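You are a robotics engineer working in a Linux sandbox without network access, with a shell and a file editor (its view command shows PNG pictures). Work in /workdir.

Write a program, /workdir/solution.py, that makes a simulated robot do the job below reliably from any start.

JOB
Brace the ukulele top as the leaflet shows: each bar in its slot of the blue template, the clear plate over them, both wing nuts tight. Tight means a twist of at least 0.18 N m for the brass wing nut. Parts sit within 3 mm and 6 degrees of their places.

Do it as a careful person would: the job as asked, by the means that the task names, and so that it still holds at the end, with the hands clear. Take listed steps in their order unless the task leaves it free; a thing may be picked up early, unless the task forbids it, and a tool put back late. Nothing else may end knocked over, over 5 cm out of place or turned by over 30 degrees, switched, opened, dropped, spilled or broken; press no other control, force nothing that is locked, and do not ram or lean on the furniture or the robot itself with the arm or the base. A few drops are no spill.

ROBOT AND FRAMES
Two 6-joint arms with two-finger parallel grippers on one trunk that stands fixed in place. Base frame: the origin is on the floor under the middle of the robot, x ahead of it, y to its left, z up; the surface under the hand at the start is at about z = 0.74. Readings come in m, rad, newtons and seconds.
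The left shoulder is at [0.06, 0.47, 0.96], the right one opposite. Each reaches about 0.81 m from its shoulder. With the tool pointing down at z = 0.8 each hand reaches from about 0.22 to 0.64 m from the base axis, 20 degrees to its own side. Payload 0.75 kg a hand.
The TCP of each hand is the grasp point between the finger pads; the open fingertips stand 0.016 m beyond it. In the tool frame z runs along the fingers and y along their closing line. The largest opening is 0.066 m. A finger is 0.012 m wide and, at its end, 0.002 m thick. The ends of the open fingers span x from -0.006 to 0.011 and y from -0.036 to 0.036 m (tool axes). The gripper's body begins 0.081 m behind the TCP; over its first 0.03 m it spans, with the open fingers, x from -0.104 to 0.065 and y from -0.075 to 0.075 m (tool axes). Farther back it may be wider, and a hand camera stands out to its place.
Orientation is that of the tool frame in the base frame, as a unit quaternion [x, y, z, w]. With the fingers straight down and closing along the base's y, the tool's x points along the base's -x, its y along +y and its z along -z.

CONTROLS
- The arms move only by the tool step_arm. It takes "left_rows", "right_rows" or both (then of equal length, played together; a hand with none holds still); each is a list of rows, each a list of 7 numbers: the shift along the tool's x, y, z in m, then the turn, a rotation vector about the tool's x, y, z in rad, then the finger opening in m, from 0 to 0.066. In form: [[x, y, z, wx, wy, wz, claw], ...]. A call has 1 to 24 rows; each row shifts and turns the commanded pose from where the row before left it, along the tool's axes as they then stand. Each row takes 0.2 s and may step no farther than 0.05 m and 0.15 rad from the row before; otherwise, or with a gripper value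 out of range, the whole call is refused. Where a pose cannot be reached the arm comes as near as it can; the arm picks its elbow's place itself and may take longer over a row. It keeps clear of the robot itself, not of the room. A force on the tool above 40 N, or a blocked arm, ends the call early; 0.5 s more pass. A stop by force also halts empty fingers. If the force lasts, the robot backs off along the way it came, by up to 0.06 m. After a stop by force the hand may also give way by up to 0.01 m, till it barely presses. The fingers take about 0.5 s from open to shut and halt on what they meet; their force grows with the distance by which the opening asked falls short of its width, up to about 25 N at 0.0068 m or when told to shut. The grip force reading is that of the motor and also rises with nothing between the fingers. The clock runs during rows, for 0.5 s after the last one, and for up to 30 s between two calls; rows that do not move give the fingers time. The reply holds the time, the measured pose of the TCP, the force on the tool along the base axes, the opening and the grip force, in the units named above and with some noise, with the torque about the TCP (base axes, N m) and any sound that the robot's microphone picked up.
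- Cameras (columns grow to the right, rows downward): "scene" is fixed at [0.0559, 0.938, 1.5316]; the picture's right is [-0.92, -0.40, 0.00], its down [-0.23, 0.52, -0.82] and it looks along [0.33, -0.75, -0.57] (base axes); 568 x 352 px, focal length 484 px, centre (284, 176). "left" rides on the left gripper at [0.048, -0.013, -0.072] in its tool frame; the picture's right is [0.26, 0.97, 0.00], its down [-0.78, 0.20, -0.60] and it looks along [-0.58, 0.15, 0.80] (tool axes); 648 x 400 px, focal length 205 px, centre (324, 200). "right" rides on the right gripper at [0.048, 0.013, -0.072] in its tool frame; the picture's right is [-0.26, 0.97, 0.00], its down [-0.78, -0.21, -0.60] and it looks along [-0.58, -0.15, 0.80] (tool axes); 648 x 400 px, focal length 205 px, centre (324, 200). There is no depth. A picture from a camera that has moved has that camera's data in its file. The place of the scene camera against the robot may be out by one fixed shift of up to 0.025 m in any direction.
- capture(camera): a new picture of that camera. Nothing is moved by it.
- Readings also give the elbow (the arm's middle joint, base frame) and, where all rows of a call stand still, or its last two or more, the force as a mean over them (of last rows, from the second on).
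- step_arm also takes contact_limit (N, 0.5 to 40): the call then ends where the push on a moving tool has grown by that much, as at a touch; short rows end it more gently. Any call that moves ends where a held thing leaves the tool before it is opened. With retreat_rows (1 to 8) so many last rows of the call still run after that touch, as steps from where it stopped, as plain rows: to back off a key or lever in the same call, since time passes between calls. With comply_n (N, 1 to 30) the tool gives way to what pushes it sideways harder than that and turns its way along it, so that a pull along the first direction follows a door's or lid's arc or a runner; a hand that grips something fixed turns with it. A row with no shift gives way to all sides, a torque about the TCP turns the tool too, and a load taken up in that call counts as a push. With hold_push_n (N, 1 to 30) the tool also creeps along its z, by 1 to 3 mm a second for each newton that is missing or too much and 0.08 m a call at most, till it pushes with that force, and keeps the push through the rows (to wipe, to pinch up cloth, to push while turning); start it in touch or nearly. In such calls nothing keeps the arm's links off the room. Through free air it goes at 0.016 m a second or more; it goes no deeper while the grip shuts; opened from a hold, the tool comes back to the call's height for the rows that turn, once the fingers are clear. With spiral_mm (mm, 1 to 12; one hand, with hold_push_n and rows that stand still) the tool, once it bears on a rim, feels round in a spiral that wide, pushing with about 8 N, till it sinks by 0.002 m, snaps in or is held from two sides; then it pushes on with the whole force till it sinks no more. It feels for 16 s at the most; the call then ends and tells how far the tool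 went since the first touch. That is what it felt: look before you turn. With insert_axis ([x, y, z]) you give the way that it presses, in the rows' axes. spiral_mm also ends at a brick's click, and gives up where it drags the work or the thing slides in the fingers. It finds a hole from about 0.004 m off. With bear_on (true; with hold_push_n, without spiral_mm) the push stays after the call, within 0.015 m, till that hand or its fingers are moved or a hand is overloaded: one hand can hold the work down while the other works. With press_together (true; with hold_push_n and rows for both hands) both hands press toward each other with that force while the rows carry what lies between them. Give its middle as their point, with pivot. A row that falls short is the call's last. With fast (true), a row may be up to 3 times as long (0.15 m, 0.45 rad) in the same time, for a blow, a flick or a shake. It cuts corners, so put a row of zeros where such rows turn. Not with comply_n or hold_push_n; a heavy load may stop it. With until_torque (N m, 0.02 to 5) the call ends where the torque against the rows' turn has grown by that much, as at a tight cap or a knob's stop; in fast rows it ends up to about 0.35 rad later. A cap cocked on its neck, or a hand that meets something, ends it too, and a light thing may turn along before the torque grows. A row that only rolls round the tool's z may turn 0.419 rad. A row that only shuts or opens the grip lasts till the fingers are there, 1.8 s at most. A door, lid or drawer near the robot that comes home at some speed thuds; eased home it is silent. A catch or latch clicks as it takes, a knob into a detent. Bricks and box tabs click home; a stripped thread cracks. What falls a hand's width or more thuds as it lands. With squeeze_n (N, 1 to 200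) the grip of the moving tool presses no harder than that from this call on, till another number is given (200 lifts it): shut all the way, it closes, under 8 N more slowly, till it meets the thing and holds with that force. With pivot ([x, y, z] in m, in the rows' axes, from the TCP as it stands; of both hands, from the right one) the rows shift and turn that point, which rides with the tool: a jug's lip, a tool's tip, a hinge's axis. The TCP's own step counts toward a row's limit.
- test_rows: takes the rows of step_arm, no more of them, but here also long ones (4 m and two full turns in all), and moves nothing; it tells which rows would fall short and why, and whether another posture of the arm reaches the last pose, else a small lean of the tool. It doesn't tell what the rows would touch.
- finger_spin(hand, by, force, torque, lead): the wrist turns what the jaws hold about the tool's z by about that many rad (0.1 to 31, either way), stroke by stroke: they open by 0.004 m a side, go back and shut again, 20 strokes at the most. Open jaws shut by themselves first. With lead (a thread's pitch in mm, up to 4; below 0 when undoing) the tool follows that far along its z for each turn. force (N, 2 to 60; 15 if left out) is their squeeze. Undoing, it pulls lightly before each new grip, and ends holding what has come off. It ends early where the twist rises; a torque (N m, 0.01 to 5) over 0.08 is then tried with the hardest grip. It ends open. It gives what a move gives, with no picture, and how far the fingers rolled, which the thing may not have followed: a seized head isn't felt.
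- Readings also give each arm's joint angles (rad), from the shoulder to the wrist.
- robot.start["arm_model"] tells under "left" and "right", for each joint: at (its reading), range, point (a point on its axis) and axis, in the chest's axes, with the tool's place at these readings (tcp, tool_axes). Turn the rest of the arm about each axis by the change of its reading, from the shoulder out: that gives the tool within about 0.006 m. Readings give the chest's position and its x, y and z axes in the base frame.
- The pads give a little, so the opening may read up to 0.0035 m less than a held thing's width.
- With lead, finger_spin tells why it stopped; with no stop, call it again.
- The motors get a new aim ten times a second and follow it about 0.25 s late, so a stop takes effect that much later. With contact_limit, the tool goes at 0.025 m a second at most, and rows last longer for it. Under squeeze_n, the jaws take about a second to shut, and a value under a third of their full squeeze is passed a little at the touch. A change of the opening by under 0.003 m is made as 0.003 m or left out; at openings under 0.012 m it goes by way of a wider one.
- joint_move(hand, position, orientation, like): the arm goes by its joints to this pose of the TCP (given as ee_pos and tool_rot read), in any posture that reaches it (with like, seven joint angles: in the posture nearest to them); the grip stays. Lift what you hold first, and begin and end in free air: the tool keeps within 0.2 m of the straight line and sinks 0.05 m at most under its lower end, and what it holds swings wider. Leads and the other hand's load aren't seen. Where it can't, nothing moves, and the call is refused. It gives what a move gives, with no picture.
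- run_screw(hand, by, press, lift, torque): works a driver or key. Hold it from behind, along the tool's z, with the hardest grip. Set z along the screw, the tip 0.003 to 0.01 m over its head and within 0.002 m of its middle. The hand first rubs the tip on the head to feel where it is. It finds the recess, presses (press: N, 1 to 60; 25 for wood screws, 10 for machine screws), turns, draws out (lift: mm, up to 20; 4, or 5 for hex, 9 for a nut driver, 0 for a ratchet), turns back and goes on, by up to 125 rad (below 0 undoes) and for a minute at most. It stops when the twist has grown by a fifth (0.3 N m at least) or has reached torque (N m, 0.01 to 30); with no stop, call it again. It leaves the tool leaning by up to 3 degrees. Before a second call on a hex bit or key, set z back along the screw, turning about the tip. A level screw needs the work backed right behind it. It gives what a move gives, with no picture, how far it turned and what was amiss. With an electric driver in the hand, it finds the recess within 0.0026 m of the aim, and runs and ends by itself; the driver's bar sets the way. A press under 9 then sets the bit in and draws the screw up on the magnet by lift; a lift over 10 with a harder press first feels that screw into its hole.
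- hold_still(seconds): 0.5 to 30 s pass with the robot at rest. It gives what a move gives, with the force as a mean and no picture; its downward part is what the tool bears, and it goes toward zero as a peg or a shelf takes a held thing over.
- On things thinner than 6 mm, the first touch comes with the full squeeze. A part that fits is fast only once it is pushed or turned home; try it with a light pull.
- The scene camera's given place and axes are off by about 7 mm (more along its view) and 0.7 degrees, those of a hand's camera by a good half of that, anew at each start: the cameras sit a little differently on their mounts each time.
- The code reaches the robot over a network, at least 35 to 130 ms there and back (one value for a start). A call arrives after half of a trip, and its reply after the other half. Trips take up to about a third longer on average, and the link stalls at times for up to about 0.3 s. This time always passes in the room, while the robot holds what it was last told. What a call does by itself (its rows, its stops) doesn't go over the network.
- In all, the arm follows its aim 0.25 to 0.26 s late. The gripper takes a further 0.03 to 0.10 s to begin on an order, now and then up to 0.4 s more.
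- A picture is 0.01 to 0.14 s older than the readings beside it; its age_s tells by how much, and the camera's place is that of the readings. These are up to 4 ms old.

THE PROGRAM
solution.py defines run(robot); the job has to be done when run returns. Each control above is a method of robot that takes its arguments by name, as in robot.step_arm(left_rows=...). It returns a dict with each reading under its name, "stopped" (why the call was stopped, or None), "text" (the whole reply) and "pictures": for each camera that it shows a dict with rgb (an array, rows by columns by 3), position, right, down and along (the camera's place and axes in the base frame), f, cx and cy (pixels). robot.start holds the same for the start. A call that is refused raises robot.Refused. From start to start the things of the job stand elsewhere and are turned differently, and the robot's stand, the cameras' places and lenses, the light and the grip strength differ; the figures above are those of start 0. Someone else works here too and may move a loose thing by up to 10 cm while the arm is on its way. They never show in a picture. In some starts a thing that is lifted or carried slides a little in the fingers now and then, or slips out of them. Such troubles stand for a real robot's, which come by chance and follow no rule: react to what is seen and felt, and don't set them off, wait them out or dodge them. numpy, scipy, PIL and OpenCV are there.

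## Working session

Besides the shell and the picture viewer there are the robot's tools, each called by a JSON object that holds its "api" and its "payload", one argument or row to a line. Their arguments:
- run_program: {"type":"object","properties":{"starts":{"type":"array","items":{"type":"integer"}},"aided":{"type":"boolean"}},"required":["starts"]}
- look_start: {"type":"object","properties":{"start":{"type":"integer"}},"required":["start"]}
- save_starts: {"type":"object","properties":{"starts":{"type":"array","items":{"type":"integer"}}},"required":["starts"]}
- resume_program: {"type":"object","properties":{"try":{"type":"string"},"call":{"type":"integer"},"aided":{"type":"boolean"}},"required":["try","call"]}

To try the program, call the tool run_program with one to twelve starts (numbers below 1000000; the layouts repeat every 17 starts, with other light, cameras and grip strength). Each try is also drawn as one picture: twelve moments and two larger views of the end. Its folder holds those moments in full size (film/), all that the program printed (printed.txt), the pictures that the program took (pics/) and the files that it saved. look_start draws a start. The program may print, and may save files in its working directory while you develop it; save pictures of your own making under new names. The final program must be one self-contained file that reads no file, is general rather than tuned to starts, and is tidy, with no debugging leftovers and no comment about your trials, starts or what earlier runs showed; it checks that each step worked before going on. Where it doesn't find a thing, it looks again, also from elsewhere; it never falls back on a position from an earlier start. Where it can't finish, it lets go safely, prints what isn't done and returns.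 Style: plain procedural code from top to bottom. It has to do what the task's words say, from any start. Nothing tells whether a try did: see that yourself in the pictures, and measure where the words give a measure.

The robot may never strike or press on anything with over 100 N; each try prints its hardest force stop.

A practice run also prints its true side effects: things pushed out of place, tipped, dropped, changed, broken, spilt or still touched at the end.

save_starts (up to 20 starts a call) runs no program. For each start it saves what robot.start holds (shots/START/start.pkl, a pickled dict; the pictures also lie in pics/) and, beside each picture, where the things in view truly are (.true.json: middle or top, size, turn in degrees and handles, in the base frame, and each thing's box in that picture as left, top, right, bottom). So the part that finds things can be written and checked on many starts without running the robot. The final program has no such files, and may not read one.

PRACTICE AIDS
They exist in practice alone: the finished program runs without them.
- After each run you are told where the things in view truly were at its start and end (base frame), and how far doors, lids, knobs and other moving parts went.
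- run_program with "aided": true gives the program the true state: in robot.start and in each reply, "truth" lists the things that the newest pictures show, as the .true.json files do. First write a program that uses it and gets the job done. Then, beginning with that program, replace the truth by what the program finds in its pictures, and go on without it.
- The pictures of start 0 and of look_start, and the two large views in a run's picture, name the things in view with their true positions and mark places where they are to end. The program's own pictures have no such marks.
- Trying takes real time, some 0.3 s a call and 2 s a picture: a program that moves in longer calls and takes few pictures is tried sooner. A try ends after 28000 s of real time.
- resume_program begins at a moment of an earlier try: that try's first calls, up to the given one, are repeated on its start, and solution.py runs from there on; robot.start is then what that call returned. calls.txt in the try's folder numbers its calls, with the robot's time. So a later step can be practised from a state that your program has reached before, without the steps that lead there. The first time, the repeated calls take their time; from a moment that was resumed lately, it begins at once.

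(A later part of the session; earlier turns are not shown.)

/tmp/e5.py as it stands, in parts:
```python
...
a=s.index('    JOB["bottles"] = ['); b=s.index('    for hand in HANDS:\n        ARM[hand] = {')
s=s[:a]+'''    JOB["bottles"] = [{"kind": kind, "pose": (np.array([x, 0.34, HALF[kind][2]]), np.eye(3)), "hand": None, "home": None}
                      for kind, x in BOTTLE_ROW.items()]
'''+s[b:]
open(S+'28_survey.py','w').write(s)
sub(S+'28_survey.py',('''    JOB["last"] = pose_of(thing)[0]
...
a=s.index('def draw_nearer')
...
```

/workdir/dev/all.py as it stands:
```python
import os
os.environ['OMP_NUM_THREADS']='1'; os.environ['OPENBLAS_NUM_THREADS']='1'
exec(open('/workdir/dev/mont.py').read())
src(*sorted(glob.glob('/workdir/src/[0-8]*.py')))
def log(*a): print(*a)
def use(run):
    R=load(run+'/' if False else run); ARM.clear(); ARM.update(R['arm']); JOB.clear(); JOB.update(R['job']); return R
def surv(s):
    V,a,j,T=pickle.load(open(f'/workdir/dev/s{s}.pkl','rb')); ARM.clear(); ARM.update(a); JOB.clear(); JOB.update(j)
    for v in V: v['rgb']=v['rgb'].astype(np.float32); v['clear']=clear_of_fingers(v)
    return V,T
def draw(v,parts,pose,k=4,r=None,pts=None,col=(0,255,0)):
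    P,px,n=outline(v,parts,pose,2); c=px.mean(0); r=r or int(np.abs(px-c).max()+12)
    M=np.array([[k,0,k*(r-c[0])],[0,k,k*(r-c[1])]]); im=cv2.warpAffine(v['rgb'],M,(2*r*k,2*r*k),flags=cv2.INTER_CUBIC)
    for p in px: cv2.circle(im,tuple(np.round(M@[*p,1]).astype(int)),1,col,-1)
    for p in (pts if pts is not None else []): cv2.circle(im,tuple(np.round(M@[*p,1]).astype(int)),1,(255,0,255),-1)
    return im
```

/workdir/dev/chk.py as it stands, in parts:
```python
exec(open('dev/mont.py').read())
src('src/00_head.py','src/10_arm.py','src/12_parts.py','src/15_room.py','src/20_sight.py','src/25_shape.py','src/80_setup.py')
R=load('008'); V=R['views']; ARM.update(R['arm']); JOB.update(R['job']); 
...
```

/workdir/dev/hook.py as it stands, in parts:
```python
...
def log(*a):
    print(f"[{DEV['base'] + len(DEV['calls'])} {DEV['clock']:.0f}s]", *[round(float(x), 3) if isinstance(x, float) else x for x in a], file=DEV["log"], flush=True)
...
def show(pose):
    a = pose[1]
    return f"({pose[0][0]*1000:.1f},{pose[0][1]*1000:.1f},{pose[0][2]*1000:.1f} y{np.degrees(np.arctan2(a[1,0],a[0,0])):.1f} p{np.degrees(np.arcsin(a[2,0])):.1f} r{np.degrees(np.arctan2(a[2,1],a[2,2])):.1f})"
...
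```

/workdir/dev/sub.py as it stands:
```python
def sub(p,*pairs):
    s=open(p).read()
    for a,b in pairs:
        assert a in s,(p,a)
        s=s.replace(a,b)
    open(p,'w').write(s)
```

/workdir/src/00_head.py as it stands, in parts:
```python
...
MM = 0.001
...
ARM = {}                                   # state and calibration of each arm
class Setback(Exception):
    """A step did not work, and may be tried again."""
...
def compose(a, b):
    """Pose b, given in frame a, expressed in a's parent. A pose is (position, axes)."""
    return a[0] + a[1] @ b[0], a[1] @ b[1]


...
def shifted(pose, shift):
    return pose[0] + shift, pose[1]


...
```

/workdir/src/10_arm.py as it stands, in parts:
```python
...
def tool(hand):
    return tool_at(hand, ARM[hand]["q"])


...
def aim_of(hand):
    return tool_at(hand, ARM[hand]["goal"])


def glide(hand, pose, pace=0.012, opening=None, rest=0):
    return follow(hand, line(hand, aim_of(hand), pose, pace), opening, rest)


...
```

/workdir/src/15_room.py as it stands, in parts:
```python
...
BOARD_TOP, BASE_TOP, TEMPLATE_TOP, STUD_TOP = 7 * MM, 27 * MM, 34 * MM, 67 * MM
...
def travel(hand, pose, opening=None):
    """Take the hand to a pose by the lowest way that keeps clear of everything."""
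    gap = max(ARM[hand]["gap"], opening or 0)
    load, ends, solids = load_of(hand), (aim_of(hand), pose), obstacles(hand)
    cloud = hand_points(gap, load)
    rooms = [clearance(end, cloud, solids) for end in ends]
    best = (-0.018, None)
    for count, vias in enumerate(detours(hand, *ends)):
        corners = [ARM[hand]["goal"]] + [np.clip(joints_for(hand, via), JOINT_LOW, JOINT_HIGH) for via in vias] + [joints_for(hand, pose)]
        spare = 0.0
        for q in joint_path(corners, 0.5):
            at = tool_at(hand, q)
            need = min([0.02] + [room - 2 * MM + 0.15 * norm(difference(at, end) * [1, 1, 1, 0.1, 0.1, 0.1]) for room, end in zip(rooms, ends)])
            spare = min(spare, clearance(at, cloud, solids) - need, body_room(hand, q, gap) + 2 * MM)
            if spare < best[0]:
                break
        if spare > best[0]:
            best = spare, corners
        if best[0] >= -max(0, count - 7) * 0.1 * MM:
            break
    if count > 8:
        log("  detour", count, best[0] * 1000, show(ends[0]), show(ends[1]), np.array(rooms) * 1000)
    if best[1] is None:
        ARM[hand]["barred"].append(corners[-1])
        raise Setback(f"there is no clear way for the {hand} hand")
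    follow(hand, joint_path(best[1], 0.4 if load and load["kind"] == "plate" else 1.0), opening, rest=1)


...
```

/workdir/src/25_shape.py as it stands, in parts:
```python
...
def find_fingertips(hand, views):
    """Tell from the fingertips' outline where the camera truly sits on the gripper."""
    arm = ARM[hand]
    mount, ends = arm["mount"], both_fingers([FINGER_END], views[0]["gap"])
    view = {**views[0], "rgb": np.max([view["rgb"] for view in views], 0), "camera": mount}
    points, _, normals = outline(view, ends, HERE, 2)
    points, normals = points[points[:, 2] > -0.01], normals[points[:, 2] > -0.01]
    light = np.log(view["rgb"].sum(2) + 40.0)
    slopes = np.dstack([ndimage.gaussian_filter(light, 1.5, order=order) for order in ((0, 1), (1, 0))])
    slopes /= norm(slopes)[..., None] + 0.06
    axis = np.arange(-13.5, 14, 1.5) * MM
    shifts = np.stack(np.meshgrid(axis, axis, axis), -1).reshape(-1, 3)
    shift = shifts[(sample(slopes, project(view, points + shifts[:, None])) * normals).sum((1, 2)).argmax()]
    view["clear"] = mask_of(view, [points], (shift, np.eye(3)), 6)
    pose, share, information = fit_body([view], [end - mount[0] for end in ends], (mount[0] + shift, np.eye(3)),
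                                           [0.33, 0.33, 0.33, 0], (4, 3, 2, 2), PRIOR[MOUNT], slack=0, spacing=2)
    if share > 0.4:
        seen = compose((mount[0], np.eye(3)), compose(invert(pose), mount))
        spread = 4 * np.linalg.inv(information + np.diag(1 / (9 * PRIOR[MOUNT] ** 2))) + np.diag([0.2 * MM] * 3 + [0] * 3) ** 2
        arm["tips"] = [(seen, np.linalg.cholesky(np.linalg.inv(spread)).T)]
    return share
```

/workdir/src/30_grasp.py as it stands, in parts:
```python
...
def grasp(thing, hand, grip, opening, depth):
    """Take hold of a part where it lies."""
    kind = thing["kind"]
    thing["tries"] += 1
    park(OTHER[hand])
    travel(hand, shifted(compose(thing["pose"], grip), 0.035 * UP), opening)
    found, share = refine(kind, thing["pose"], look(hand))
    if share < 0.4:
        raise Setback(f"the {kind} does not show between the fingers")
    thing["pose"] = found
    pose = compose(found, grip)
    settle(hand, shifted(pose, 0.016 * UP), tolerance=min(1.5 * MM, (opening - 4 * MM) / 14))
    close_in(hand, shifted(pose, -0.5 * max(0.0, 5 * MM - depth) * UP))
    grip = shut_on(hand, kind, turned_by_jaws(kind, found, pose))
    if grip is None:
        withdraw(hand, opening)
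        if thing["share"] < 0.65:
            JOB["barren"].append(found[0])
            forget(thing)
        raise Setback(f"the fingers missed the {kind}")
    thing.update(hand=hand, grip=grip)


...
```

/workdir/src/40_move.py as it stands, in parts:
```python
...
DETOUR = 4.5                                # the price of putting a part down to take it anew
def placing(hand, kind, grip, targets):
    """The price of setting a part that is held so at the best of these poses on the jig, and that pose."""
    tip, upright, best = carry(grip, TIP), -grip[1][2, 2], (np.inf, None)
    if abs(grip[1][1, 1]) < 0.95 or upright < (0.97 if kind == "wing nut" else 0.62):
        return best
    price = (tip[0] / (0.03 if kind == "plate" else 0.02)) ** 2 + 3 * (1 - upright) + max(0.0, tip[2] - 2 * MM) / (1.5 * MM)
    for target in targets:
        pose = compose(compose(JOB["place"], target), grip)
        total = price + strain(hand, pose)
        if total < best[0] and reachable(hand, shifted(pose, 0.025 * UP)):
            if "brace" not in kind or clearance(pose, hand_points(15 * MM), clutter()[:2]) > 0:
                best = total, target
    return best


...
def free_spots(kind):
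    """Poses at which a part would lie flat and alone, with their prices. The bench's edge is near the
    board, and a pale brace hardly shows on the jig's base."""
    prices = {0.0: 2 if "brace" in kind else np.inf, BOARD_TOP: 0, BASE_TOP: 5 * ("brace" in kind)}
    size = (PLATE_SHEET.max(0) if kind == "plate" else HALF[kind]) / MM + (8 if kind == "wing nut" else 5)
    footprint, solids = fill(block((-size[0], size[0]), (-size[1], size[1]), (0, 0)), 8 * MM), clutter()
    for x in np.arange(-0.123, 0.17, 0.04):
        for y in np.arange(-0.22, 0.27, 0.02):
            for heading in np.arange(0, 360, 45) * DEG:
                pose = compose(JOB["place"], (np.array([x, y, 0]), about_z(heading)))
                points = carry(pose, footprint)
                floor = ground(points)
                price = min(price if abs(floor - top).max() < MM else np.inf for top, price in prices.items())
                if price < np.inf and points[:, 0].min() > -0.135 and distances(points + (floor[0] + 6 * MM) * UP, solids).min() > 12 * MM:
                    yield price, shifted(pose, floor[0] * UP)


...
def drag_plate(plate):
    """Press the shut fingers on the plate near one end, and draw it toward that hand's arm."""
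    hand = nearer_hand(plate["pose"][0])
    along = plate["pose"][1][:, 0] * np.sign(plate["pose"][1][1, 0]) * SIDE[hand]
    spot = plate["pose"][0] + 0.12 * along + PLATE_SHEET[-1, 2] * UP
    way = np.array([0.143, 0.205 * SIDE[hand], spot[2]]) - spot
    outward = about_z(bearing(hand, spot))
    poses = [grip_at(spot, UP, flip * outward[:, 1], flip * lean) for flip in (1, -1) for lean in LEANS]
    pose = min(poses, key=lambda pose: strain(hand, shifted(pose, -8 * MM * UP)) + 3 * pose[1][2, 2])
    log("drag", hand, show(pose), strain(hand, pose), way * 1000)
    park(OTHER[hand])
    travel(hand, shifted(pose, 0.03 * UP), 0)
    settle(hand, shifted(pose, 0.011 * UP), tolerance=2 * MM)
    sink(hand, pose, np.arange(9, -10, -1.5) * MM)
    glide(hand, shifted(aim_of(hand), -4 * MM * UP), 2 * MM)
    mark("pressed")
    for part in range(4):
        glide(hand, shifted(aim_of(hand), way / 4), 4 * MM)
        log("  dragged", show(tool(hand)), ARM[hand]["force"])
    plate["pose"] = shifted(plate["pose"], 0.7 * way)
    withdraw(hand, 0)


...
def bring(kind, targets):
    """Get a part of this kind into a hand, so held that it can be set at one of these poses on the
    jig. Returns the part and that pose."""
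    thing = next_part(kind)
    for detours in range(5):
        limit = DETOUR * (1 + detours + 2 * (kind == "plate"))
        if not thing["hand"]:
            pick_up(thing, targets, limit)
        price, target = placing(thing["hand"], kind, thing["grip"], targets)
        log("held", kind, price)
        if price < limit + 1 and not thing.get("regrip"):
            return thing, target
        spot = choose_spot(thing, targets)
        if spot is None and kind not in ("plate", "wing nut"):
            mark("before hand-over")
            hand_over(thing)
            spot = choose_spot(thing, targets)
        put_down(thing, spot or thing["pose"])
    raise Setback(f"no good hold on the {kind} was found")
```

```bash
cd /workdir; cat src/50_job.py; cat dev/hook.py dev/full.py
```

```text
# ---------------------------------------------------------------- the bars

SEATED = 36.4 * MM                          # height of a bar's middle in its slot


def slot_poses(number):
    _, x, y, heading, _, _ = SLOTS[number]
    return [(np.array([x * MM, y * MM, SEATED]), about_z((heading + end) * DEG)) for end in (0, 180)]


def take_aim(thing, target, offset):
    """Hold a part near its target and see how it and the jig truly stand. Returns the target in the world."""
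    hand = thing["hand"]
    travel(hand, shifted(compose(compose(JOB["place"], target), thing["grip"]), offset))
    view = look(hand)
    inspect_grip(thing, view)
    jig = sight_jig(view)
    log("aim", jig and show(jig), true_near("bracing jig", np.zeros(3)))
    return compose(jig or JOB["place"], target)


def drop_into_slot(bar, target):
    """Loosen the fingers on a bar just over its slot and shuffle it sideways till its front end drops in.
    Then push that end against the slot's end, and let the rear one drop."""
    hand, cage = bar["hand"], 2 * HALF[bar["kind"]][1] + 0.7 * MM
    slot = take_aim(bar, target, 0.016 * target[1][:, 1] + 0.022 * UP)
    grip, ahead = bar["grip"], np.sign(bar["grip"][1][0, 0])

    def at(along, across, height):
        return compose(compose(slot, (np.array([ahead * along, across, height]) * MM, np.eye(3))), grip)

    def path(alongs, acrosses, heights):
        return [joints_for(hand, at(*step)) for step in np.broadcast(alongs, acrosses, heights)]

    sway = np.sin(np.arange(1, 16) * np.pi / 5)
    settle(hand, at(-2, 0, 9), 0.008 * UP)
    follow(hand, path(-2, 0, [7.5, 6]))
    log("  above", difference(tool(hand), at(0, 0, 0))[:3] @ slot[1] * [ahead, 1, 1] * 1000, show(grip))
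    bar.update(hand=None, pose=compose(JOB["place"], target))
    set_fingers(hand, cage)
    follow(hand, path(-2, 0, [4, 3]) + path(np.linspace(-2, -1, 15), 3 * sway, 2.5))
    set_fingers(hand, 0)
    log("  shut", ARM[hand]["gap"] * 1000, difference(tool(hand), at(0, 0, 0))[:3] @ slot[1] * [ahead, 1, 1] * 1000)
    follow(hand, path(np.linspace(0, 4, 5), 0, 2.5), rest=1)
    log("  pushed", ARM[hand]["gap"] * 1000, difference(tool(hand), at(0, 0, 0))[:3] @ slot[1] * [ahead, 1, 1] * 1000)
    set_fingers(hand, cage)
    follow(hand, path(np.linspace(3.5, 3, 10), -2.5 * sway[:10], 2.5))
    withdraw(hand, cage + 7 * MM)


def seat_margin(views, number):
    """By how much the views suit a bar that is down in this slot better than one with either end up,
    or an empty slot. Only what stands above the template shows."""
    kind = SLOTS[number][0]
    slot, corners = slot_poses(number)[0], SHAPES[kind][0]
    views, shares = best_views(views, spine(kind, slot), 4), []
    if len(views) < 2:
        return -1.0
    for end, rise in ((0, 0.0), (1, 2.05 * MM), (-1, 2.05 * MM), (0, -8.5 * MM)):
        pose = compose(slot, (np.array([1.5 * MM * end, 0, rise]), about_y(-end * rise / HALF[kind][0])))
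        crest = corners + np.outer(np.maximum(TEMPLATE_TOP - carry(pose, corners)[:, 2], 0), UP)
        spread = spread_of(slot, (0.5 + abs(end), 0.5, 0.3), (2, 0.3, 0.5))
        shares.append(fit_body(views, [crest], pose, tint_of(kind), (3, 2, 2), spread, slack=0.3 * MM)[1])
    log("seated?", number, shares[0], np.array(shares[1:]), true_near(kind, slot[0]), show(slot))
    return shares[0] - max(*shares[1:], 0.6)


def jig_views(hand, pose, distance=0.14, swing=0.0):
    """Views of a spot on the jig from two sides, in the jig's frame."""
    return [on_jig(view) for view in look_from_both_sides(hand, compose(JOB["place"], pose), distance, swing)]


def is_seated(hand, number):
    """Look at a slot, and again if in doubt, to tell whether its bar is down in it."""
    views = []
    for distance, swing, enough in ((0.14, 0.0, 0.05), (0.125, 0.6, 0.03), (0.125, -0.6, 0.0)):
        views += jig_views(hand, slot_poses(number)[0], distance, swing)
        margin = seat_margin(views, number)
        if margin > enough or (margin < -0.08 and swing):
            break
    return margin > 0


def seat_bar(number):
    kind = SLOTS[number][0]
    bar, target = bring(kind, slot_poses(number))
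    hand = bar["hand"]
    drop_into_slot(bar, target)
    JOB["filled"].append(number)
    try:
        seated = is_seated(hand, number)
    finally:
        JOB["filled"].remove(number)
    if not seated:
        raise Setback(f"the {kind} did not drop into its slot")
    bar.update(done=True, pose=compose(JOB["place"], target), slot=number)
    JOB["filled"].append(number)
    mark("bar seated")


def check_bars():
    """Look at all the bars once more before they are covered, and put right any that has been shifted."""
    views = []
    for y in (0.08, -0.05):
        spot = np.array([0, y, SEATED]), about_z(np.pi / 2 * (y > 0))
        views += jig_views(nearer_hand(spot[0]), spot, 0.17)
    for number in range(len(SLOTS)):
        hand = nearer_hand(slot_poses(number)[0][0])
        if number in JOB["filled"] and seat_margin(views, number) < 0.03 and not is_seated(hand, number):
            next(bar for bar in JOB["things"] if bar["done"] and bar["slot"] == number).update(done=False)
            JOB["filled"].remove(number)
        if number not in JOB["filled"]:
            seat_bar(number)
    mark("bars checked")


# ---------------------------------------------------------------- the plate and the nuts

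PLATE_ON_BARS, NUT_LANDED, NUT_HOME = 59.9 * MM, 65 * MM, 59.5 * MM
PITCH = 1 * MM
TIGHT = 0.45                                # N m as read: the twist asked for, with room for the wrist's friction


def dithered(thing, target, miss):
    """The hand's pose for a part at this target on the jig, a little off after each miss."""
    reach, angle = min(miss, 1) * (0.6 + 0.15 * miss) * MM, 2.4 * (miss + 4 * thing["tries"])
    swing = 2 * reach * np.sin(1.7 * angle)
    return compose(nudged(target, np.array([reach * np.cos(angle), reach * np.sin(angle), 0, 0, 0, swing])), thing["grip"])


def lower_onto_studs(hand, pose, depth):
    """Lower the hand to depth under a pose at which its part is level with the studs' tops.
    False if the part comes to bear on them."""
    settle(hand, shifted(pose, 5 * MM * UP), 0.008 * UP, 0.8 * MM)
    return sink(hand, pose, np.r_[np.arange(3.5, -5, -1.2) * MM, np.arange(-7 * MM, -depth - MM, -2 * MM)])


def watch_plate(plate):
    """The pose of the held plate in the jig's frame, as its own hand and the free one see it."""
    hand, watcher = plate["hand"], OTHER[plate["hand"]]
    spot = carry(JOB["place"], np.array([0, 0.06 * SIDE[watcher], STUD_TOP]))
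    sights = [unit(np.array([x, -0.4 * SIDE[watcher], -1])) for x in (0.7, -0.5)]
    views = [view for sight in sights for view in look_at(watcher, spot, 0.19, bearing(watcher, spot), sight)]
    park(watcher)
    views = [on_jig(view) for view in views + [look(hand)]]
    if ARM[hand]["gap"] < 3 * MM:
        raise Setback("the plate has slipped out")
    held = compose(invert(JOB["place"]), pose_of(plate))
    pose, share = examine(views, "plate", [compose(held, (np.zeros(3), about_y(angle * DEG))) for angle in range(-9, 10, 3)])
    log("watched", len(views), share, show(pose), "held", show(held), "jig", show(JOB["place"]), true_near("plate", pose[0]), true_near("bracing jig", pose[0]))
    if share < 0.45:
        raise Setback("the plate does not show in the fingers")
    plate["grip"] = compose(invert(compose(JOB["place"], pose)), tool(hand))
    return pose


def lay_plate():
    """Lower the plate over both studs, and let go only once both its ends are seen to be on them."""
    level = STUD_TOP - PLATE_SHEET[0, 2]
    plate, target = bring("plate", [(level * UP, about_z(angle * DEG)) for angle in (90, -90)])
    hand, holes = plate["hand"], np.outer([-STUD_Y, STUD_Y], [1, 0, 0])
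    take_aim(plate, target, 0.025 * UP)
    for miss in range(6):
        watch_plate(plate)
        mark("aimed")
        if lower_onto_studs(hand, dithered(plate, compose(JOB["place"], target), miss), 13 * MM):
            off = carry(watch_plate(plate), holes) - carry(target, holes)
            log("holes", off.ravel() * 1000)
            if off[:, 2].max() < -5 * MM and abs(off[:, :2]).max() < 4.5 * MM:
                break
        glide(hand, shifted(aim_of(hand), (level + 0.014 - pose_of(plate)[0][2]) * UP), 3 * MM)
    else:
        raise Setback("the plate does not go over the studs")
    glide(hand, shifted(aim_of(hand), (PLATE_ON_BARS - pose_of(plate)[0][2]) * UP), 3 * MM)
    seat = PLATE_ON_BARS * UP, target[1]
    plate.update(hand=None, pose=compose(JOB["place"], seat))
    withdraw(hand, 32 * MM)
    tilted = [nudged(seat, np.r_[0, 0, abs(angle) * STUD_Y, angle, 0, 0]) for angle in np.arange(-5, 5.1, 2.5) * DEG]
    pose, share = examine(jig_views(hand, seat, 0.2), "plate", tilted + [shifted(seat, 0.024 * UP)])
    off = abs(spine("plate", pose) - spine("plate", seat)).max(0)
    log("plate laid", share, off * 1000, show(pose), true_near("plate", pose[0]))
    if share < 0.45 or off.max() > 5.5 * MM:
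        plate["pose"] = compose(JOB["place"], pose)
        raise Setback("the plate does not lie flat on the bars")
    plate.update(done=True, pose=compose(JOB["place"], seat))
    mark("plate laid")


def see_nut(hand, nut):
    """Look at a nut on its stud, and note its height and heading."""
    foot, views = np.array([0, nut["stud"]]), []
    poses = [(np.r_[foot, z * MM], about_z(angle * DEG)) for angle in range(0, 180, 12) for z in (60, 66, 73)]
    for swing in (np.pi / 4, -np.pi / 4):
        views += jig_views(hand, (np.r_[foot, nut["pose"][0][2]], np.eye(3)), 0.13, swing)
        pose, share = examine(views, "wing nut", poses, 1.5 * MM)
        log("nut seen", share, show(pose), true_near("wing nut", pose[0]))
        if share > 0.45 and norm(pose[0][:2] - foot) < 3 * MM:
            nut["pose"] = compose(JOB["place"], (np.r_[foot, pose[0][2]], about_z(heading_of(pose))))
            return
    forget(nut)
    raise Setback("the wing nut is not on its stud")


def set_nut(y):
    """Put a loose wing nut on the stud at this y."""
    targets = [(np.array([0, y, STUD_TOP + HALF["wing nut"][2]]), about_z(angle * DEG)) for angle in range(0, 360, 45)]
    nut, target = bring("wing nut", targets)
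    hand = nut["hand"]
    for miss in range(4):
        pose = dithered(nut, take_aim(nut, target, 0.016 * UP), miss)
        mark("aimed")
        if lower_onto_studs(hand, pose, 9 * MM):
            nut.update(pose=compose(JOB["place"], (np.array([0, y, NUT_LANDED]), target[1])), hand=None, done=True, stud=y)
            withdraw(hand, 27 * MM)
            return nut
        glide(hand, shifted(pose, 0.012 * UP), 3 * MM)
    nut["regrip"] = True
    raise Setback("the wing nut does not go over the stud")


def nut_on(hand):
    """The wing nut on the stud at this hand's side, as it now stands. One is put there if need be."""
    y = SIDE[hand] * STUD_Y
    nut = next((thing for thing in JOB["things"] if thing.get("stud") == y), None) or set_nut(y)
    see_nut(hand, nut)
    mark("nut on")
    return nut


def roll(hand, angle, pace, **options):
    """Turn the wrist alone, clockwise for a positive angle."""
    count = int(abs(angle) / pace) + 1
    return follow(hand, [ARM[hand]["goal"] + np.eye(6)[5] * angle * (i + 1) / count for i in range(count)], **options)


def run_down(hand, nut, strokes):
    """Turn a nut by so many half turns at most. True, with the nut still in the fingers, if it comes to bear."""
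    arm, pose = ARM[hand], nut["pose"]
    holds = [compose(pose, grip) for price, grip, _, _ in grips("wing nut", UP) if price < 1e-6]
    hold = min(holds, key=lambda hold: abs(joints_for(hand, hold)[5] + 0.6))
    travel(hand, shifted(hold, 0.035 * UP), 27 * MM)
    found, share = refine("wing nut", pose, look(hand), 0.5 * MM)
    hold = shifted(hold, (found[0] - pose[0]) * [1, 1, 0] * (share > 0.45) - 0.7 * MM * UP)
    lowest = hold[0][2] + min(NUT_HOME - pose[0][2], 0)
    settle(hand, shifted(hold, 0.018 * UP))
    close_in(hand, hold)
    for stroke in range(strokes):
        if norm(hold[0] - tool(hand)[0]) > 1.5 * MM and stroke:
            settle(hand, hold, 0.008 * UP, tries=2)
        set_fingers(hand, 0, rest=0)
        if not 11 * MM < arm["gap"] < 17 * MM:
            withdraw(hand, 44 * MM)
            raise Setback("the fingers missed the wing nut's hub")
        sweep = 1.3 - arm["goal"][5]
        free = roll(hand, sweep, 0.2, until_torque=0.15)
        log("  stroke", stroke, free, arm["gap"] * 1000, (tool(hand)[0] - hold[0]) * 1000, arm["torque"])
        if not free:
            return True
        set_fingers(hand, 44 * MM, rest=0)
        roll(hand, -np.pi, 0.4)
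        hold = np.r_[hold[0][:2], max(hold[0][2] - PITCH * sweep / (2 * np.pi), lowest)], about_z(np.pi - sweep) @ hold[1]
    withdraw(hand, 44 * MM)
    return False


def snug_nut(hand):
    """Run a nut nearly down, so that the plate stays level when the other one is tightened."""
    nut = nut_on(hand)
    if run_down(hand, nut, min(int(2 * (nut["pose"][0][2] - NUT_HOME) / PITCH), 12)):
        withdraw(hand, 44 * MM)
        square_up(hand)
    mark("nut snug")


def tighten_nut(hand):
    """Turn a nut till it bears on the plate, and then on, little by little, till it is tight."""
    arm, nut, twist = ARM[hand], nut_on(hand), 0.0
    if not run_down(hand, nut, 26):
        raise Setback("the wing nut does not come to bear")
    mark("nut bears")
    while twist < TIGHT and arm["goal"][5] < JOINT_HIGH[5] - 0.1:
        roll(hand, 0.08 if twist < 0.25 else 0.02, 0.021)
        twist = arm["torque"][2]
        log("  twist", twist, arm["q"][5], arm["gap"] * 1000)
    withdraw(hand, 44 * MM)
    square_up(hand)
    if twist < TIGHT:
        raise Setback("the wing nut is not tight yet")
    see_nut(hand, nut)
    if nut["pose"][0][2] > NUT_LANDED - 1.5 * MM:
        raise Setback("the wing nut has not come down on the plate")
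    mark("nut tight")


# ---------------------------------------------------------------- the job

def recover():
    """After a setback: note what has slipped from the fingers, and get the hands clear of the work."""
    for hand in HANDS:
        load = load_of(hand)
        if load:
            set_fingers(hand, 0)
        if load and ARM[hand]["gap"] < 3 * MM:
            forget(load)
            load = None
        if tool(hand)[0][2] < 0.12:
            withdraw(hand, 0 if load else ARM[hand]["gap"] + 8 * MM * (ARM[hand]["opening"] < ARM[hand]["gap"]))
        if not ARM[hand]["squared"]:
            (square_up if load else park)(hand)
        if load and "bottle" in load["kind"]:
            stand_bottle(load, load["pose"][0])


def let_go():
    """Put down whatever is held, and take both hands away."""
    for hand in HANDS:
        load = load_of(hand)
        if load:
            put_down(load, choose_spot(load, []) or load["pose"])
    return_bottles()
    for hand in HANDS:
        park(hand)


def persist(name, step, *arguments, tries=10):
    """Try a step till it works. False if it never does."""
    for attempt in range(tries):
        try:
            if attempt:
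                recover()
            step(*arguments)
            return True
        except (Setback, JOB["robot"].Refused) as trouble:
            print(f"{name}: {trouble}")
            log("SETBACK", name, trouble)
    return False


def run(robot):
    begin(robot)
    steps = [("finding the jig and the parts", get_ready)]
    steps += [(f"{slot[0]} in slot {number + 1}", seat_bar, number) for number, slot in enumerate(SLOTS)]
    steps += [("bottles back in place", return_bottles), ("check of the bars", check_bars), ("clear plate", lay_plate)]
    steps += [("right wing nut on its stud", nut_on, "right"), ("left wing nut on its stud", nut_on, "left"),
              ("right wing nut run down", snug_nut, "right"), ("left wing nut tight", tighten_nut, "left"),
              ("right wing nut tight", tighten_nut, "right")]
    while steps and persist(*steps[0]):
        steps.pop(0)
    clear = persist("taking the hands away", let_go, tries=3)
    undone = [step[0] for step in steps] + ["taking the hands away"] * (not clear)
    print("Not done: " + "; ".join(undone) if undone else "Done: the top is braced and both wing nuts are tight.")


# ---- dev hooks
import pickle, time, traceback, base64, zlib
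DEV = {"views": [], "calls": [], "log": open("log.txt", "w"), "truth": None, "clock": 0, "seen": {}, "marks": {}, "base": 0}
np.set_printoptions(linewidth=200, suppress=True, precision=2)
def log(*a):
    print(f"[{DEV['base'] + len(DEV['calls'])} {DEV['clock']:.0f}s]", *[round(float(x), 3) if isinstance(x, float) else x for x in a], file=DEV["log"], flush=True)
def mark(name=""):
    n = DEV["base"] + len(DEV["calls"])
    DEV["marks"][n] = pickle.dumps((n, ARM, {k: v for k, v in JOB.items() if k != "robot"}, DEV.get("origin"), DEV["seen"]))
    log("MARK", name)
def resumed(robot):
    if not STATE: return False
    n, a, j, DEV["origin"], DEV["seen"] = pickle.loads(zlib.decompress(base64.b64decode(STATE)))
    ARM.update(a); JOB.update(j); JOB["robot"] = robot; DEV["base"] = n
    return True
def truths(t):
    for x in t or []:
        if "size" in x and x["name"] == "bracing jig" and DEV.get("origin") is None: DEV["origin"] = np.array([*x["centre"][:2], 0.74])
    return [x for x in t or [] if "size" in x]
def true_near(kind, p):
    name = {"wing nut": "brass wing nut", "plate": "clear clamping plate"}.get(kind, kind)
    c = [(np.array(x["centre"]) - DEV["origin"], x["yaw"], x["tilt"]) for x in DEV["truth"] or [] if x["name"] == name]
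    if not c: return None
    c = min(c, key=lambda x: norm(x[0] - p))
    return f"({c[0][0]*1000:.0f},{c[0][1]*1000:.0f},{c[0][2]*1000:.0f} y{c[1]:.0f} T{c[2]})"
def show(pose):
    a = pose[1]
    return f"({pose[0][0]*1000:.1f},{pose[0][1]*1000:.1f},{pose[0][2]*1000:.1f} y{np.degrees(np.arctan2(a[1,0],a[0,0])):.1f} p{np.degrees(np.arcsin(a[2,0])):.1f} r{np.degrees(np.arctan2(a[2,1],a[2,2])):.1f})"
class Rec:
    def __init__(s, r): s.r = r; s.start = r.start; s.Refused = r.Refused; DEV["truth"] = truths(r.start.get("truth"))
    def __getattr__(s, n):
        def f(**k):
            try: o = getattr(s.r, n)(**k)
            except s.Refused as e:
                log("REFUSED", n, e); raise
            if o.get("truth") is not None: DEV["truth"] = truths(o["truth"])
            DEV["clock"] = o.get("clock", DEV["clock"])
            d = dict(o)
            d["pictures"] = {c: {**p, "rgb": cv2.imencode(".png", p["rgb"])[1]} for c, p in d["pictures"].items()} if n == "capture" else None
            DEV["calls"].append((n, k, d))
            if o.get("stopped"): log("STOPPED", n, o["stopped"])
            extra = [l for l in o.get("text", "").split("\n") if not l.startswith(("clock", "left_", "right_", "chest", "left joints", "right joints"))]
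            if extra and n != "capture": log("TEXT", n, " | ".join(extra)[:500])
            return o
        return f
_look = look
def look(hand):
    v = _look(hand)
    DEV["views"].append({**{a: b for a, b in v.items() if a in ("hand", "f", "q", "centre", "gap", "camera")}, "call": len(DEV["calls"]) - 1, "n": DEV["base"] + len(DEV["calls"]), "tag": DEV.get("tag"),
                         "tools": {h: tool(h) for h in HANDS}, "gaps": {h: ARM[h]["gap"] for h in HANDS}, "mount": camera_mount(hand), "truth": DEV["truth"],
                         "things": [dict(t) for t in JOB["things"]], "place": JOB["place"], "filled": list(JOB["filled"])})
    return v
_run = run
def run(robot):
    t = time.time()
    try: _run(Rec(robot))
    except Exception:
        log(traceback.format_exc()); print(traceback.format_exc()[-400:])
    mark("end")
    log("real time", time.time() - t, "cpu", time.process_time(), "MB", __import__("resource").getrusage(0).ru_maxrss / 1e3)
    pickle.dump({"start": robot.start, "calls": DEV["calls"], "views": DEV["views"], "arm": ARM, "job": {k: v for k, v in JOB.items() if k != "robot"}, "marks": DEV["marks"], "origin": DEV.get("origin")}, open("rec.pkl", "wb"))


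def run(robot):
    if not resumed(robot): begin(robot); skip = 0
    else: skip = 1 + len(JOB["filled"])
    steps = [("ready", get_ready)]
    steps += [(f"slot {number}", seat_bar, number) for number, slot in enumerate(SLOTS)]
    steps += [("bottles", return_bottles), ("check", check_bars), ("plate", lay_plate)]
    steps += [("right nut on", nut_on, "right"), ("left nut on", nut_on, "left"), ("right snug", snug_nut, "right"), ("left tight", tighten_nut, "left"), ("right tight", tighten_nut, "right")]
    if any(t["done"] and t["kind"] == "plate" for t in JOB["things"]): skip = 11
    for step in steps[skip:]:
        log("STEP", step[0])
        if not persist(*step, tries=6):
            print("FAILED", step[0])
            break
    persist("away", let_go, tries=2)
```

```bash
cd /workdir; cat dev/t54.py; python3 dev/t54.py 025_start78 423 426 446 448 481 488; grep -v -E "calib|candidate|stops so far| down |stroke|twist" runs/025_start72/log.txt | grep -n -E "nut|easing|detour|SETBACK" | cut -c1-200 | head -70
```

```text
exec(open('/workdir/dev/all.py').read())
R=use(sys.argv[1]); ns=[int(a) for a in sys.argv[2:]]
montage([v['rgb'] for v in R['views'] if v['n'] in ns],2,'v/a.png',[v['n'] for v in R['views'] if v['n'] in ns])
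26:[121 296s]   detour 55 0.0 (-135.8,556.0,260.0 y179.6 p0.0 r180.0) (223.6,296.2,110.0 y153.5 p-17.2 r180.0) [43.   25.31]
69:[229 527s]   detour 9 0.0 (-135.8,556.0,260.0 y179.6 p0.0 r180.0) (127.2,271.4,91.8 y144.6 p0.0 r-165.7) [43.   25.92]
154:[430 941s]   detour 9 -0.11 (-99.5,382.9,130.3 y170.0 p-14.0 r180.0) (189.4,341.2,125.8 y170.6 p-14.2 r180.0) [24.89 19.89]
157:[439 958s]   detour 9 0.0 (189.7,341.4,140.0 y170.7 p-14.2 r179.9) (-135.8,556.0,260.0 y179.6 p0.0 r180.0) [19.78 43.  ]
183:[503 1076s] STEP right nut on
184:[507 1085s] study wing nut (65.2,-224.7,15.9 y27.1 p-0.2 r-1.5) 0.845 (65,-224,15 y27 T0)
185:[507 1085s] plan wing nut 1.382 right (0.0,0.0,10.5 y180.0 p0.0 r180.0) 31.0 6.0
186:[509 1088s] refine wing nut (65.4,-224.9,15.8 y26.4 p0.2 r0.1) 0.816 [ 0.18 -0.19  0.32] (65,-224,15 y27 T0)
187:[515 1097s] gap wing nut 13.6 [ 0.83 -0.2   2.03] [-1.9 -0.2  1.8]
189:[517 1099s] grip wing nut 0.823 [  0.    -0.11  -0.52 -11.44  11.78   3.41] (65.3,-223.7,56.1 y26.2 p-0.4 r0.9) (65,-223,56 y26 T0)
190:[517 1099s] held wing nut 0.046
191:[519 1103s] grip wing nut 0.848 [ 0.03  0.12  0.02  9.29 -0.84 -7.97] (1.4,-143.7,93.8 y-44.3 p0.2 r-0.2) (1,-144,93 y-45 T1)
194:[528 1114s] grip wing nut 0.893 [-0.01  0.01  0.05  0.17 -7.48 -3.93] (2.7,-147.5,89.9 y-44.8 p0.5 r0.1) (3,-147,90 y-45 T0)
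197:[548 1144s] nut seen 0.818 (0.0,-146.0,65.1 y136.7 p0.4 r-0.4) (0,-146,65 y-44 T0)
198:[548 1144s] MARK nut on
199:[548 1144s] STEP left nut on
200:[552 1152s] study wing nut (-50.6,-194.5,14.9 y21.1 p0.2 r-1.2) 0.874 (-51,-194,15 y21 T0)
201:[552 1152s] plan wing nut 2.292 right (-0.6,0.0,11.6 y180.0 p-14.0 r180.0) 31.0 6.0
202:[554 1156s] refine wing nut (-50.9,-194.5,16.0 y20.5 p0.1 r0.1) 0.799 [-0.28  0.08  0.53] (-51,-194,15 y21 T0)
203:[557 1161s] gap wing nut 13.6 [-0.38 -0.35 -0.49] [1.1 0.9 3.6]
204:[559 1163s] grip wing nut 0.86 [-1.17 -0.08  0.51 16.25 -0.35  9.57] (-51.0,-194.2,56.3 y20.0 p0.1 r-0.9) (-51,-194,56 y21 T0)
205:[559 1163s] held wing nut inf
206:[559 1163s] spot wing nut 0.363 (-3.1,-200.2,15.5 y135.0 p0.0 r0.0)
207:[561 1169s] grip wing nut 0.784 [  0.15   0.19  -0.58 -17.92   5.69 -11.85] (-3.0,-204.0,40.7 y136.1 p-1.1 r1.7) (-3,-203,40 y137 T1)
208:[571 1192s] study wing nut (-3.0,-200.2,15.4 y134.9 p-0.5 r0.5) 0.851 (-3,-199,15 y135 T0)
209:[571 1192s] plan wing nut 1.798 right (-7.2,0.0,9.9 y0.0 p14.0 r180.0) 31.0 6.0
210:[573 1197s] refine wing nut (-2.9,-200.2,16.0 y135.0 p-0.6 r0.9) 0.787 [ 0.08 -0.01  0.46] (-3,-199,15 y135 T0)
211:[576 1202s] gap wing nut 13.6 [ 1.44 -0.64  1.14] [-4.2 -1.7  2.1]
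212:[578 1203s] grip wing nut 0.873 [  1.01  -0.01   0.45 -24.48  -5.65  -7.94] (-3.0,-200.5,54.8 y134.9 p-1.1 r-0.3) (-3,-200,55 y135 T1)
213:[578 1203s] held wing nut inf
214:[578 1203s] spot wing nut 0.36 (-3.1,-200.2,15.5 y135.0 p0.0 r0.0)
215:[580 1206s] grip wing nut 0.803 [-0.13 -0.02  0.22 -1.41 -3.47 -8.21] (-3.5,-197.6,40.8 y135.6 p-0.1 r-0.2) (-4,-197,41 y135 T1)
216:[588 1220s] study wing nut (-4.0,-200.0,15.3 y133.9 p0.2 r-0.1) 0.882 (-4,-199,15 y134 T0)
217:[588 1220s] plan wing nut 2.039 right (-0.6,0.0,11.6 y180.0 p-14.0 r180.0) 31.0 6.0
218:[591 1228s] refine wing nut (-3.8,-200.0,16.0 y133.5 p0.1 r-0.0) 0.87 [0.18 0.07 0.46] (-4,-199,15 y134 T0)
219:[594 1233s] gap wing nut 13.6 [-0.06 -1.58  1.49] [-0.3  0.9  3.6]
221:[596 1234s] grip wing nut 0.639 [ -0.64   0.14   0.46 -23.61   4.17  -1.77] (-4.6,-199.8,55.6 y134.1 p-0.4 r1.2) (-5,-200,56 y134 T1)
222:[596 1234s] held wing nut inf
223:[596 1234s] spot wing nut 0.368 (-3.1,-200.2,15.5 y135.0 p0.0 r0.0)
224:[598 1238s] grip wing nut 0.734 [ 0.18 -0.11 -0.4  14.73  2.25  5.92] (-2.9,-199.0,42.4 y134.6 p-0.3 r-0.9) (-3,-199,42 y135 T2)
225:[607 1258s] study wing nut (-6.9,-200.4,15.6 y135.9 p-0.6 r0.9) 0.86 (-7,-200,15 y136 T0)
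226:[607 1258s] plan wing nut 2.531 right (-7.2,0.0,9.9 y0.0 p14.0 r180.0) 31.0 6.0
227:[609 1263s] refine wing nut (-6.6,-200.7,15.4 y135.7 p-0.6 r0.3) 0.724 [ 0.28 -0.23 -0.05] (-7,-200,15 y136 T0)
228:[612 1269s] gap wing nut 13.6 [ 0.97 -0.46  0.64] [-1.1 -0.2  2.5]
229:[614 1270s] grip wing nut 0.828 [  0.84  -0.03  -0.33 -31.66  -6.23  -7.04] (-5.1,-201.6,54.4 y135.4 p-1.0 r-1.6) (-5,-201,54 y135 T0)
230:[614 1270s] held wing nut inf
231:[614 1270s] spot wing nut 0.36 (-3.1,-200.2,15.5 y135.0 p0.0 r0.0)
232:[616 1273s] grip wing nut 0.812 [ 0.07  0.08 -0.32  7.12  5.8  -4.31] (-4.0,-201.8,39.3 y135.1 p0.2 r0.4) (-4,-202,39 y135 T2)
233:[624 1288s] study wing nut (-3.8,-200.8,15.8 y134.6 p-0.6 r0.6) 0.864 (-4,-200,15 y135 T0)
234:[624 1288s] plan wing nut 2.273 right (-0.6,0.0,11.6 y180.0 p-14.0 r180.0) 31.0 6.0
235:[627 1296s] refine wing nut (-3.6,-200.6,16.0 y133.8 p-0.1 r-0.0) 0.824 [0.16 0.15 0.54] (-4,-200,15 y135 T0)
236:[633 1304s] gap wing nut 13.6 [ 1.01 -0.56  1.74] [ 1.3  0.  -0.4]
237:[635 1306s] grip wing nut 0.73 [ -0.29   0.02   0.52 -37.74   7.64 -14.48] (-4.2,-200.1,55.5 y135.3 p-0.3 r2.0) (-4,-200,56 y135 T0)
238:[635 1306s] held wing nut inf
239:[635 1306s] spot wing nut 0.37 (36.9,-200.2,15.5 y135.0 p0.0 r0.0)
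241:[637 1309s] grip wing nut 0.674 [-0.21 -0.14  0.12 -0.8   1.44  6.4 ] (36.5,-197.7,39.0 y134.8 p-0.0 r0.3) (37,-198,39 y135 T2)
242:[641 1316s] SETBACK left nut on no good hold on the wing nut was found
243:[647 1331s] study wing nut (36.4,-200.7,16.3 y135.0 p-0.8 r1.1) 0.893 (36,-200,15 y135 T0)
244:[647 1331s] plan wing nut 2.966 right (-7.2,0.0,9.9 y0.0 p14.0 r180.0) 31.0 6.0
245:[649 1335s] refine wing nut (36.6,-200.9,15.6 y133.9 p-0.4 r0.8) 0.765 [ 0.18 -0.21  0.06] (36,-200,15 y135 T0)
246:[652 1340s] gap wing nut 13.6 [ 0.8  -0.96  0.53] [-1.5 -0.7  4.7]
247:[654 1342s] grip wing nut 0.716 [ 1.27 -0.32 -0.43 45.32 17.92 -0.71] (37.0,-200.7,53.8 y134.9 p0.6 r3.3) (37,-200,53 y135 T2)
248:[654 1342s] held wing nut 0.277
250:[656 1346s] grip wing nut 0.636 [-0.25 -0.08  0.54  3.15  3.03 -0.27] (-6.4,147.7,92.9 y90.6 p0.7 r0.1) (-6,148,94 y91 T1)
253:[673 1374s]   detour 9 0.0 (-135.8,556.0,260.0 y179.6 p0.0 r180.0) (21.2,140.4,124.0 y128.1 p0.0 r-165.7) [43.   39.09]
254:[678 1383s] nut seen 0.773 (-1.1,145.9,65.5 y90.8 p-0.3 r-2.5) (0,146,64 y91 T0)
255:[678 1383s] MARK nut on
257:[683 1396s] nut seen 0.804 (-0.6,-146.0,65.6 y136.7 p0.3 r-0.8) (0,-146,65 y-44 T0)
258:[683 1396s] MARK nut on
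259:[685 1402s] refine wing nut (0.5,-146.7,65.8 y136.0 p0.2 r0.6) 0.881 [-1.05 -0.53  0.26] (0,-146,65 y-44 T0)
```

View /workdir/v/a.png

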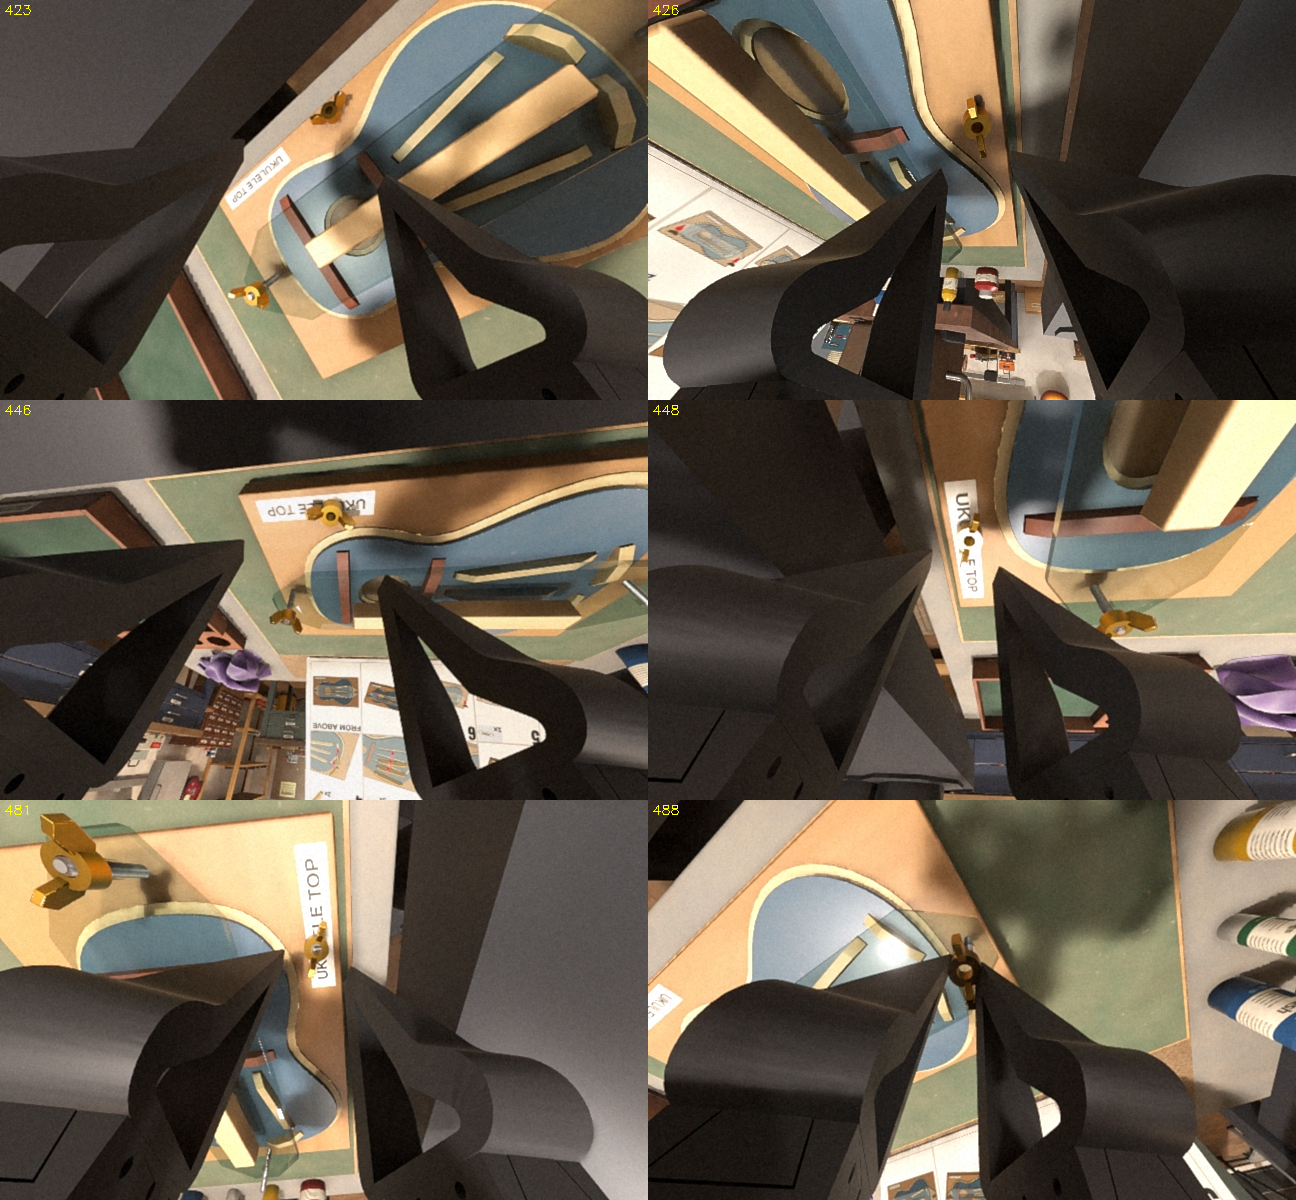

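```bash
cd /workdir; cp -r src src_bak_2240; cat > dev/e1.py <<'E'
exec(open('dev/sub.py').read())
sub('src/40_move.py',
 ('upright < (0.97 if kind == "wing nut" else 0.62)','upright < (0.955 if kind == "wing nut" else 0.62)'),
 ('''    """Poses at which a part would lie flat and alone, with their prices. The bench's edge is near the
    board, and a pale brace hardly shows on the jig's base."""
    prices = {0.0: 2 if "brace" in kind else np.inf, BOARD_TOP: 0, BASE_TOP: 5 * ("brace" in kind)}
''','''    """Poses at which a part would lie flat and alone, with their prices. The bench's edge is near the
    board, and a pale brace or a shiny nut shows poorly on the jig's base."""
    prices = {0.0: 2 if "brace" in kind else np.inf, BOARD_TOP: 0, BASE_TOP: 5 * ("brace" in kind) + 1.5 * ("nut" in kind)}
'''),
 ('''    for part in range(4):
        glide(hand, shifted(aim_of(hand), way / 4), 4 * MM)
        log("  dragged", show(tool(hand)), ARM[hand]["force"])
''','''    glide(hand, shifted(aim_of(hand), way), 4 * MM)
    log("  dragged", show(tool(hand)), ARM[hand]["force"])
'''),
 ('''    for detours in range(5):
        limit = DETOUR * (1 + detours + 2 * (kind == "plate"))''','''    for regrips in range(5):
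        limit = DETOUR * (1 + regrips + 2 * (kind == "plate"))'''))
sub('src/30_grasp.py',
 ('''    """Take hold of a part where it lies."""''','''    """Take hold of a part where it lies. Glare can hide it from above; if it does so again, with the
    part just seen from both sides, the hand goes by those views."""'''),
 ('''    if share < 0.4:
        raise Setback(f"the {kind} does not show between the fingers")
    thing["pose"] = found
    pose = compose(found, grip)
''','''    thing["hidden"] = share < 0.4 and not thing.get("hidden")
    if thing["hidden"]:
        raise Setback(f"the {kind} does not show between the fingers")
    thing["pose"] = found = found if share >= 0.4 else thing["pose"]
    pose = compose(found, grip)
'''))
sub('src/15_room.py',
 ('''    if count > 8:
        log("  detour", count, best[0] * 1000, show(ends[0]), show(ends[1]), np.array(rooms) * 1000)
''','''    log(*["  detour", count, best[0] * 1000, show(ends[0]), show(ends[1]), np.array(rooms) * 1000] * (count > 8))
'''))
sub('src/25_shape.py',
 ('''        arm["tips"] = [(seen, np.linalg.cholesky(np.linalg.inv(spread)).T)]
    return share
''','''        arm["tips"] = [(seen, np.linalg.cholesky(np.linalg.inv(spread)).T)]
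'''),
 ('''                                           [0.33, 0.33, 0.33, 0]''','''                                        [0.33, 0.33, 0.33, 0]'''))
sub('dev/hook.py',('def log(*a):\n','def log(*a):\n    if not a: return\n'))
E
python3 dev/e1.py
cat > dev/final.py <<'E'
import ast,glob,re,sys
parts=[open(f).read().strip('\n') for f in sorted(glob.glob('/workdir/src/[0-8]*.py'))]
text='\n\n\n'.join(parts)+'\n'
text=''.join(l for l in text.splitlines(True) if not re.match(r'\s*(log|mark)\(',l))
text=re.sub(r'\n{4,}','\n\n\n',text)
tree=ast.parse(text)
loads={n.id for n in ast.walk(tree) if isinstance(n,ast.Name) and isinstance(n.ctx,ast.Load)}
top=set()
for n in tree.body:
    if isinstance(n,(ast.FunctionDef,ast.ClassDef)): top.add(n.name)
    elif isinstance(n,ast.Assign): top|={x.id for t in n.targets for x in ast.walk(t) if isinstance(x,ast.Name)}
    elif isinstance(n,(ast.Import,ast.ImportFrom)): top|={(a.asname or a.name) for a in n.names}
print('unused top', top-loads)
import builtins
for f in [n for n in tree.body if isinstance(n,ast.FunctionDef)]:
    st={x.id for x in ast.walk(f) if isinstance(x,ast.Name) and isinstance(x.ctx,ast.Store)}|{a.arg for x in ast.walk(f) if isinstance(x,ast.arguments) for a in x.args+[x.vararg,x.kwarg] if a}|{x.name for x in ast.walk(f) if isinstance(x,(ast.FunctionDef,ast.ExceptHandler)) and x is not f and x.name}
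    ld={x.id for x in ast.walk(f) if isinstance(x,ast.Name) and isinstance(x.ctx,ast.Load)}
    if st-ld-{'_'}: print('unused in',f.name,st-ld-{'_'})
    if ld-st-top-set(dir(builtins)): print('UNDEFINED in',f.name,ld-st-top-set(dir(builtins)))
    if st&top: print('shadows in',f.name,st&top)
out=sys.argv[1] if len(sys.argv)>1 else '/workdir/v/final.py'
open(out,'w').write(text); print(out,len(text.splitlines()),'lines; longest',max(map(len,text.splitlines())))
E
python3 dev/final.py
```

```text
unused top {'run'}
shadows in inverse {'roll'}
shadows in fill {'solid'}
shadows in search_jig {'guesses'}
shadows in patches {'peak'}
shadows in resting {'roll'}
shadows in grounded {'roll'}
shadows in guesses {'roll'}
shadows in best_views {'rays'}
shadows in gaze {'roll'}
shadows in look_at {'roll'}
shadows in learn_arm {'roll'}
shadows in attitudes {'roll'}
shadows in choose_meeting {'roll'}
unused in shove {'grip'}
UNDEFINED in persist {'tries'}
/workdir/v/final.py 2184 lines; longest 160
```

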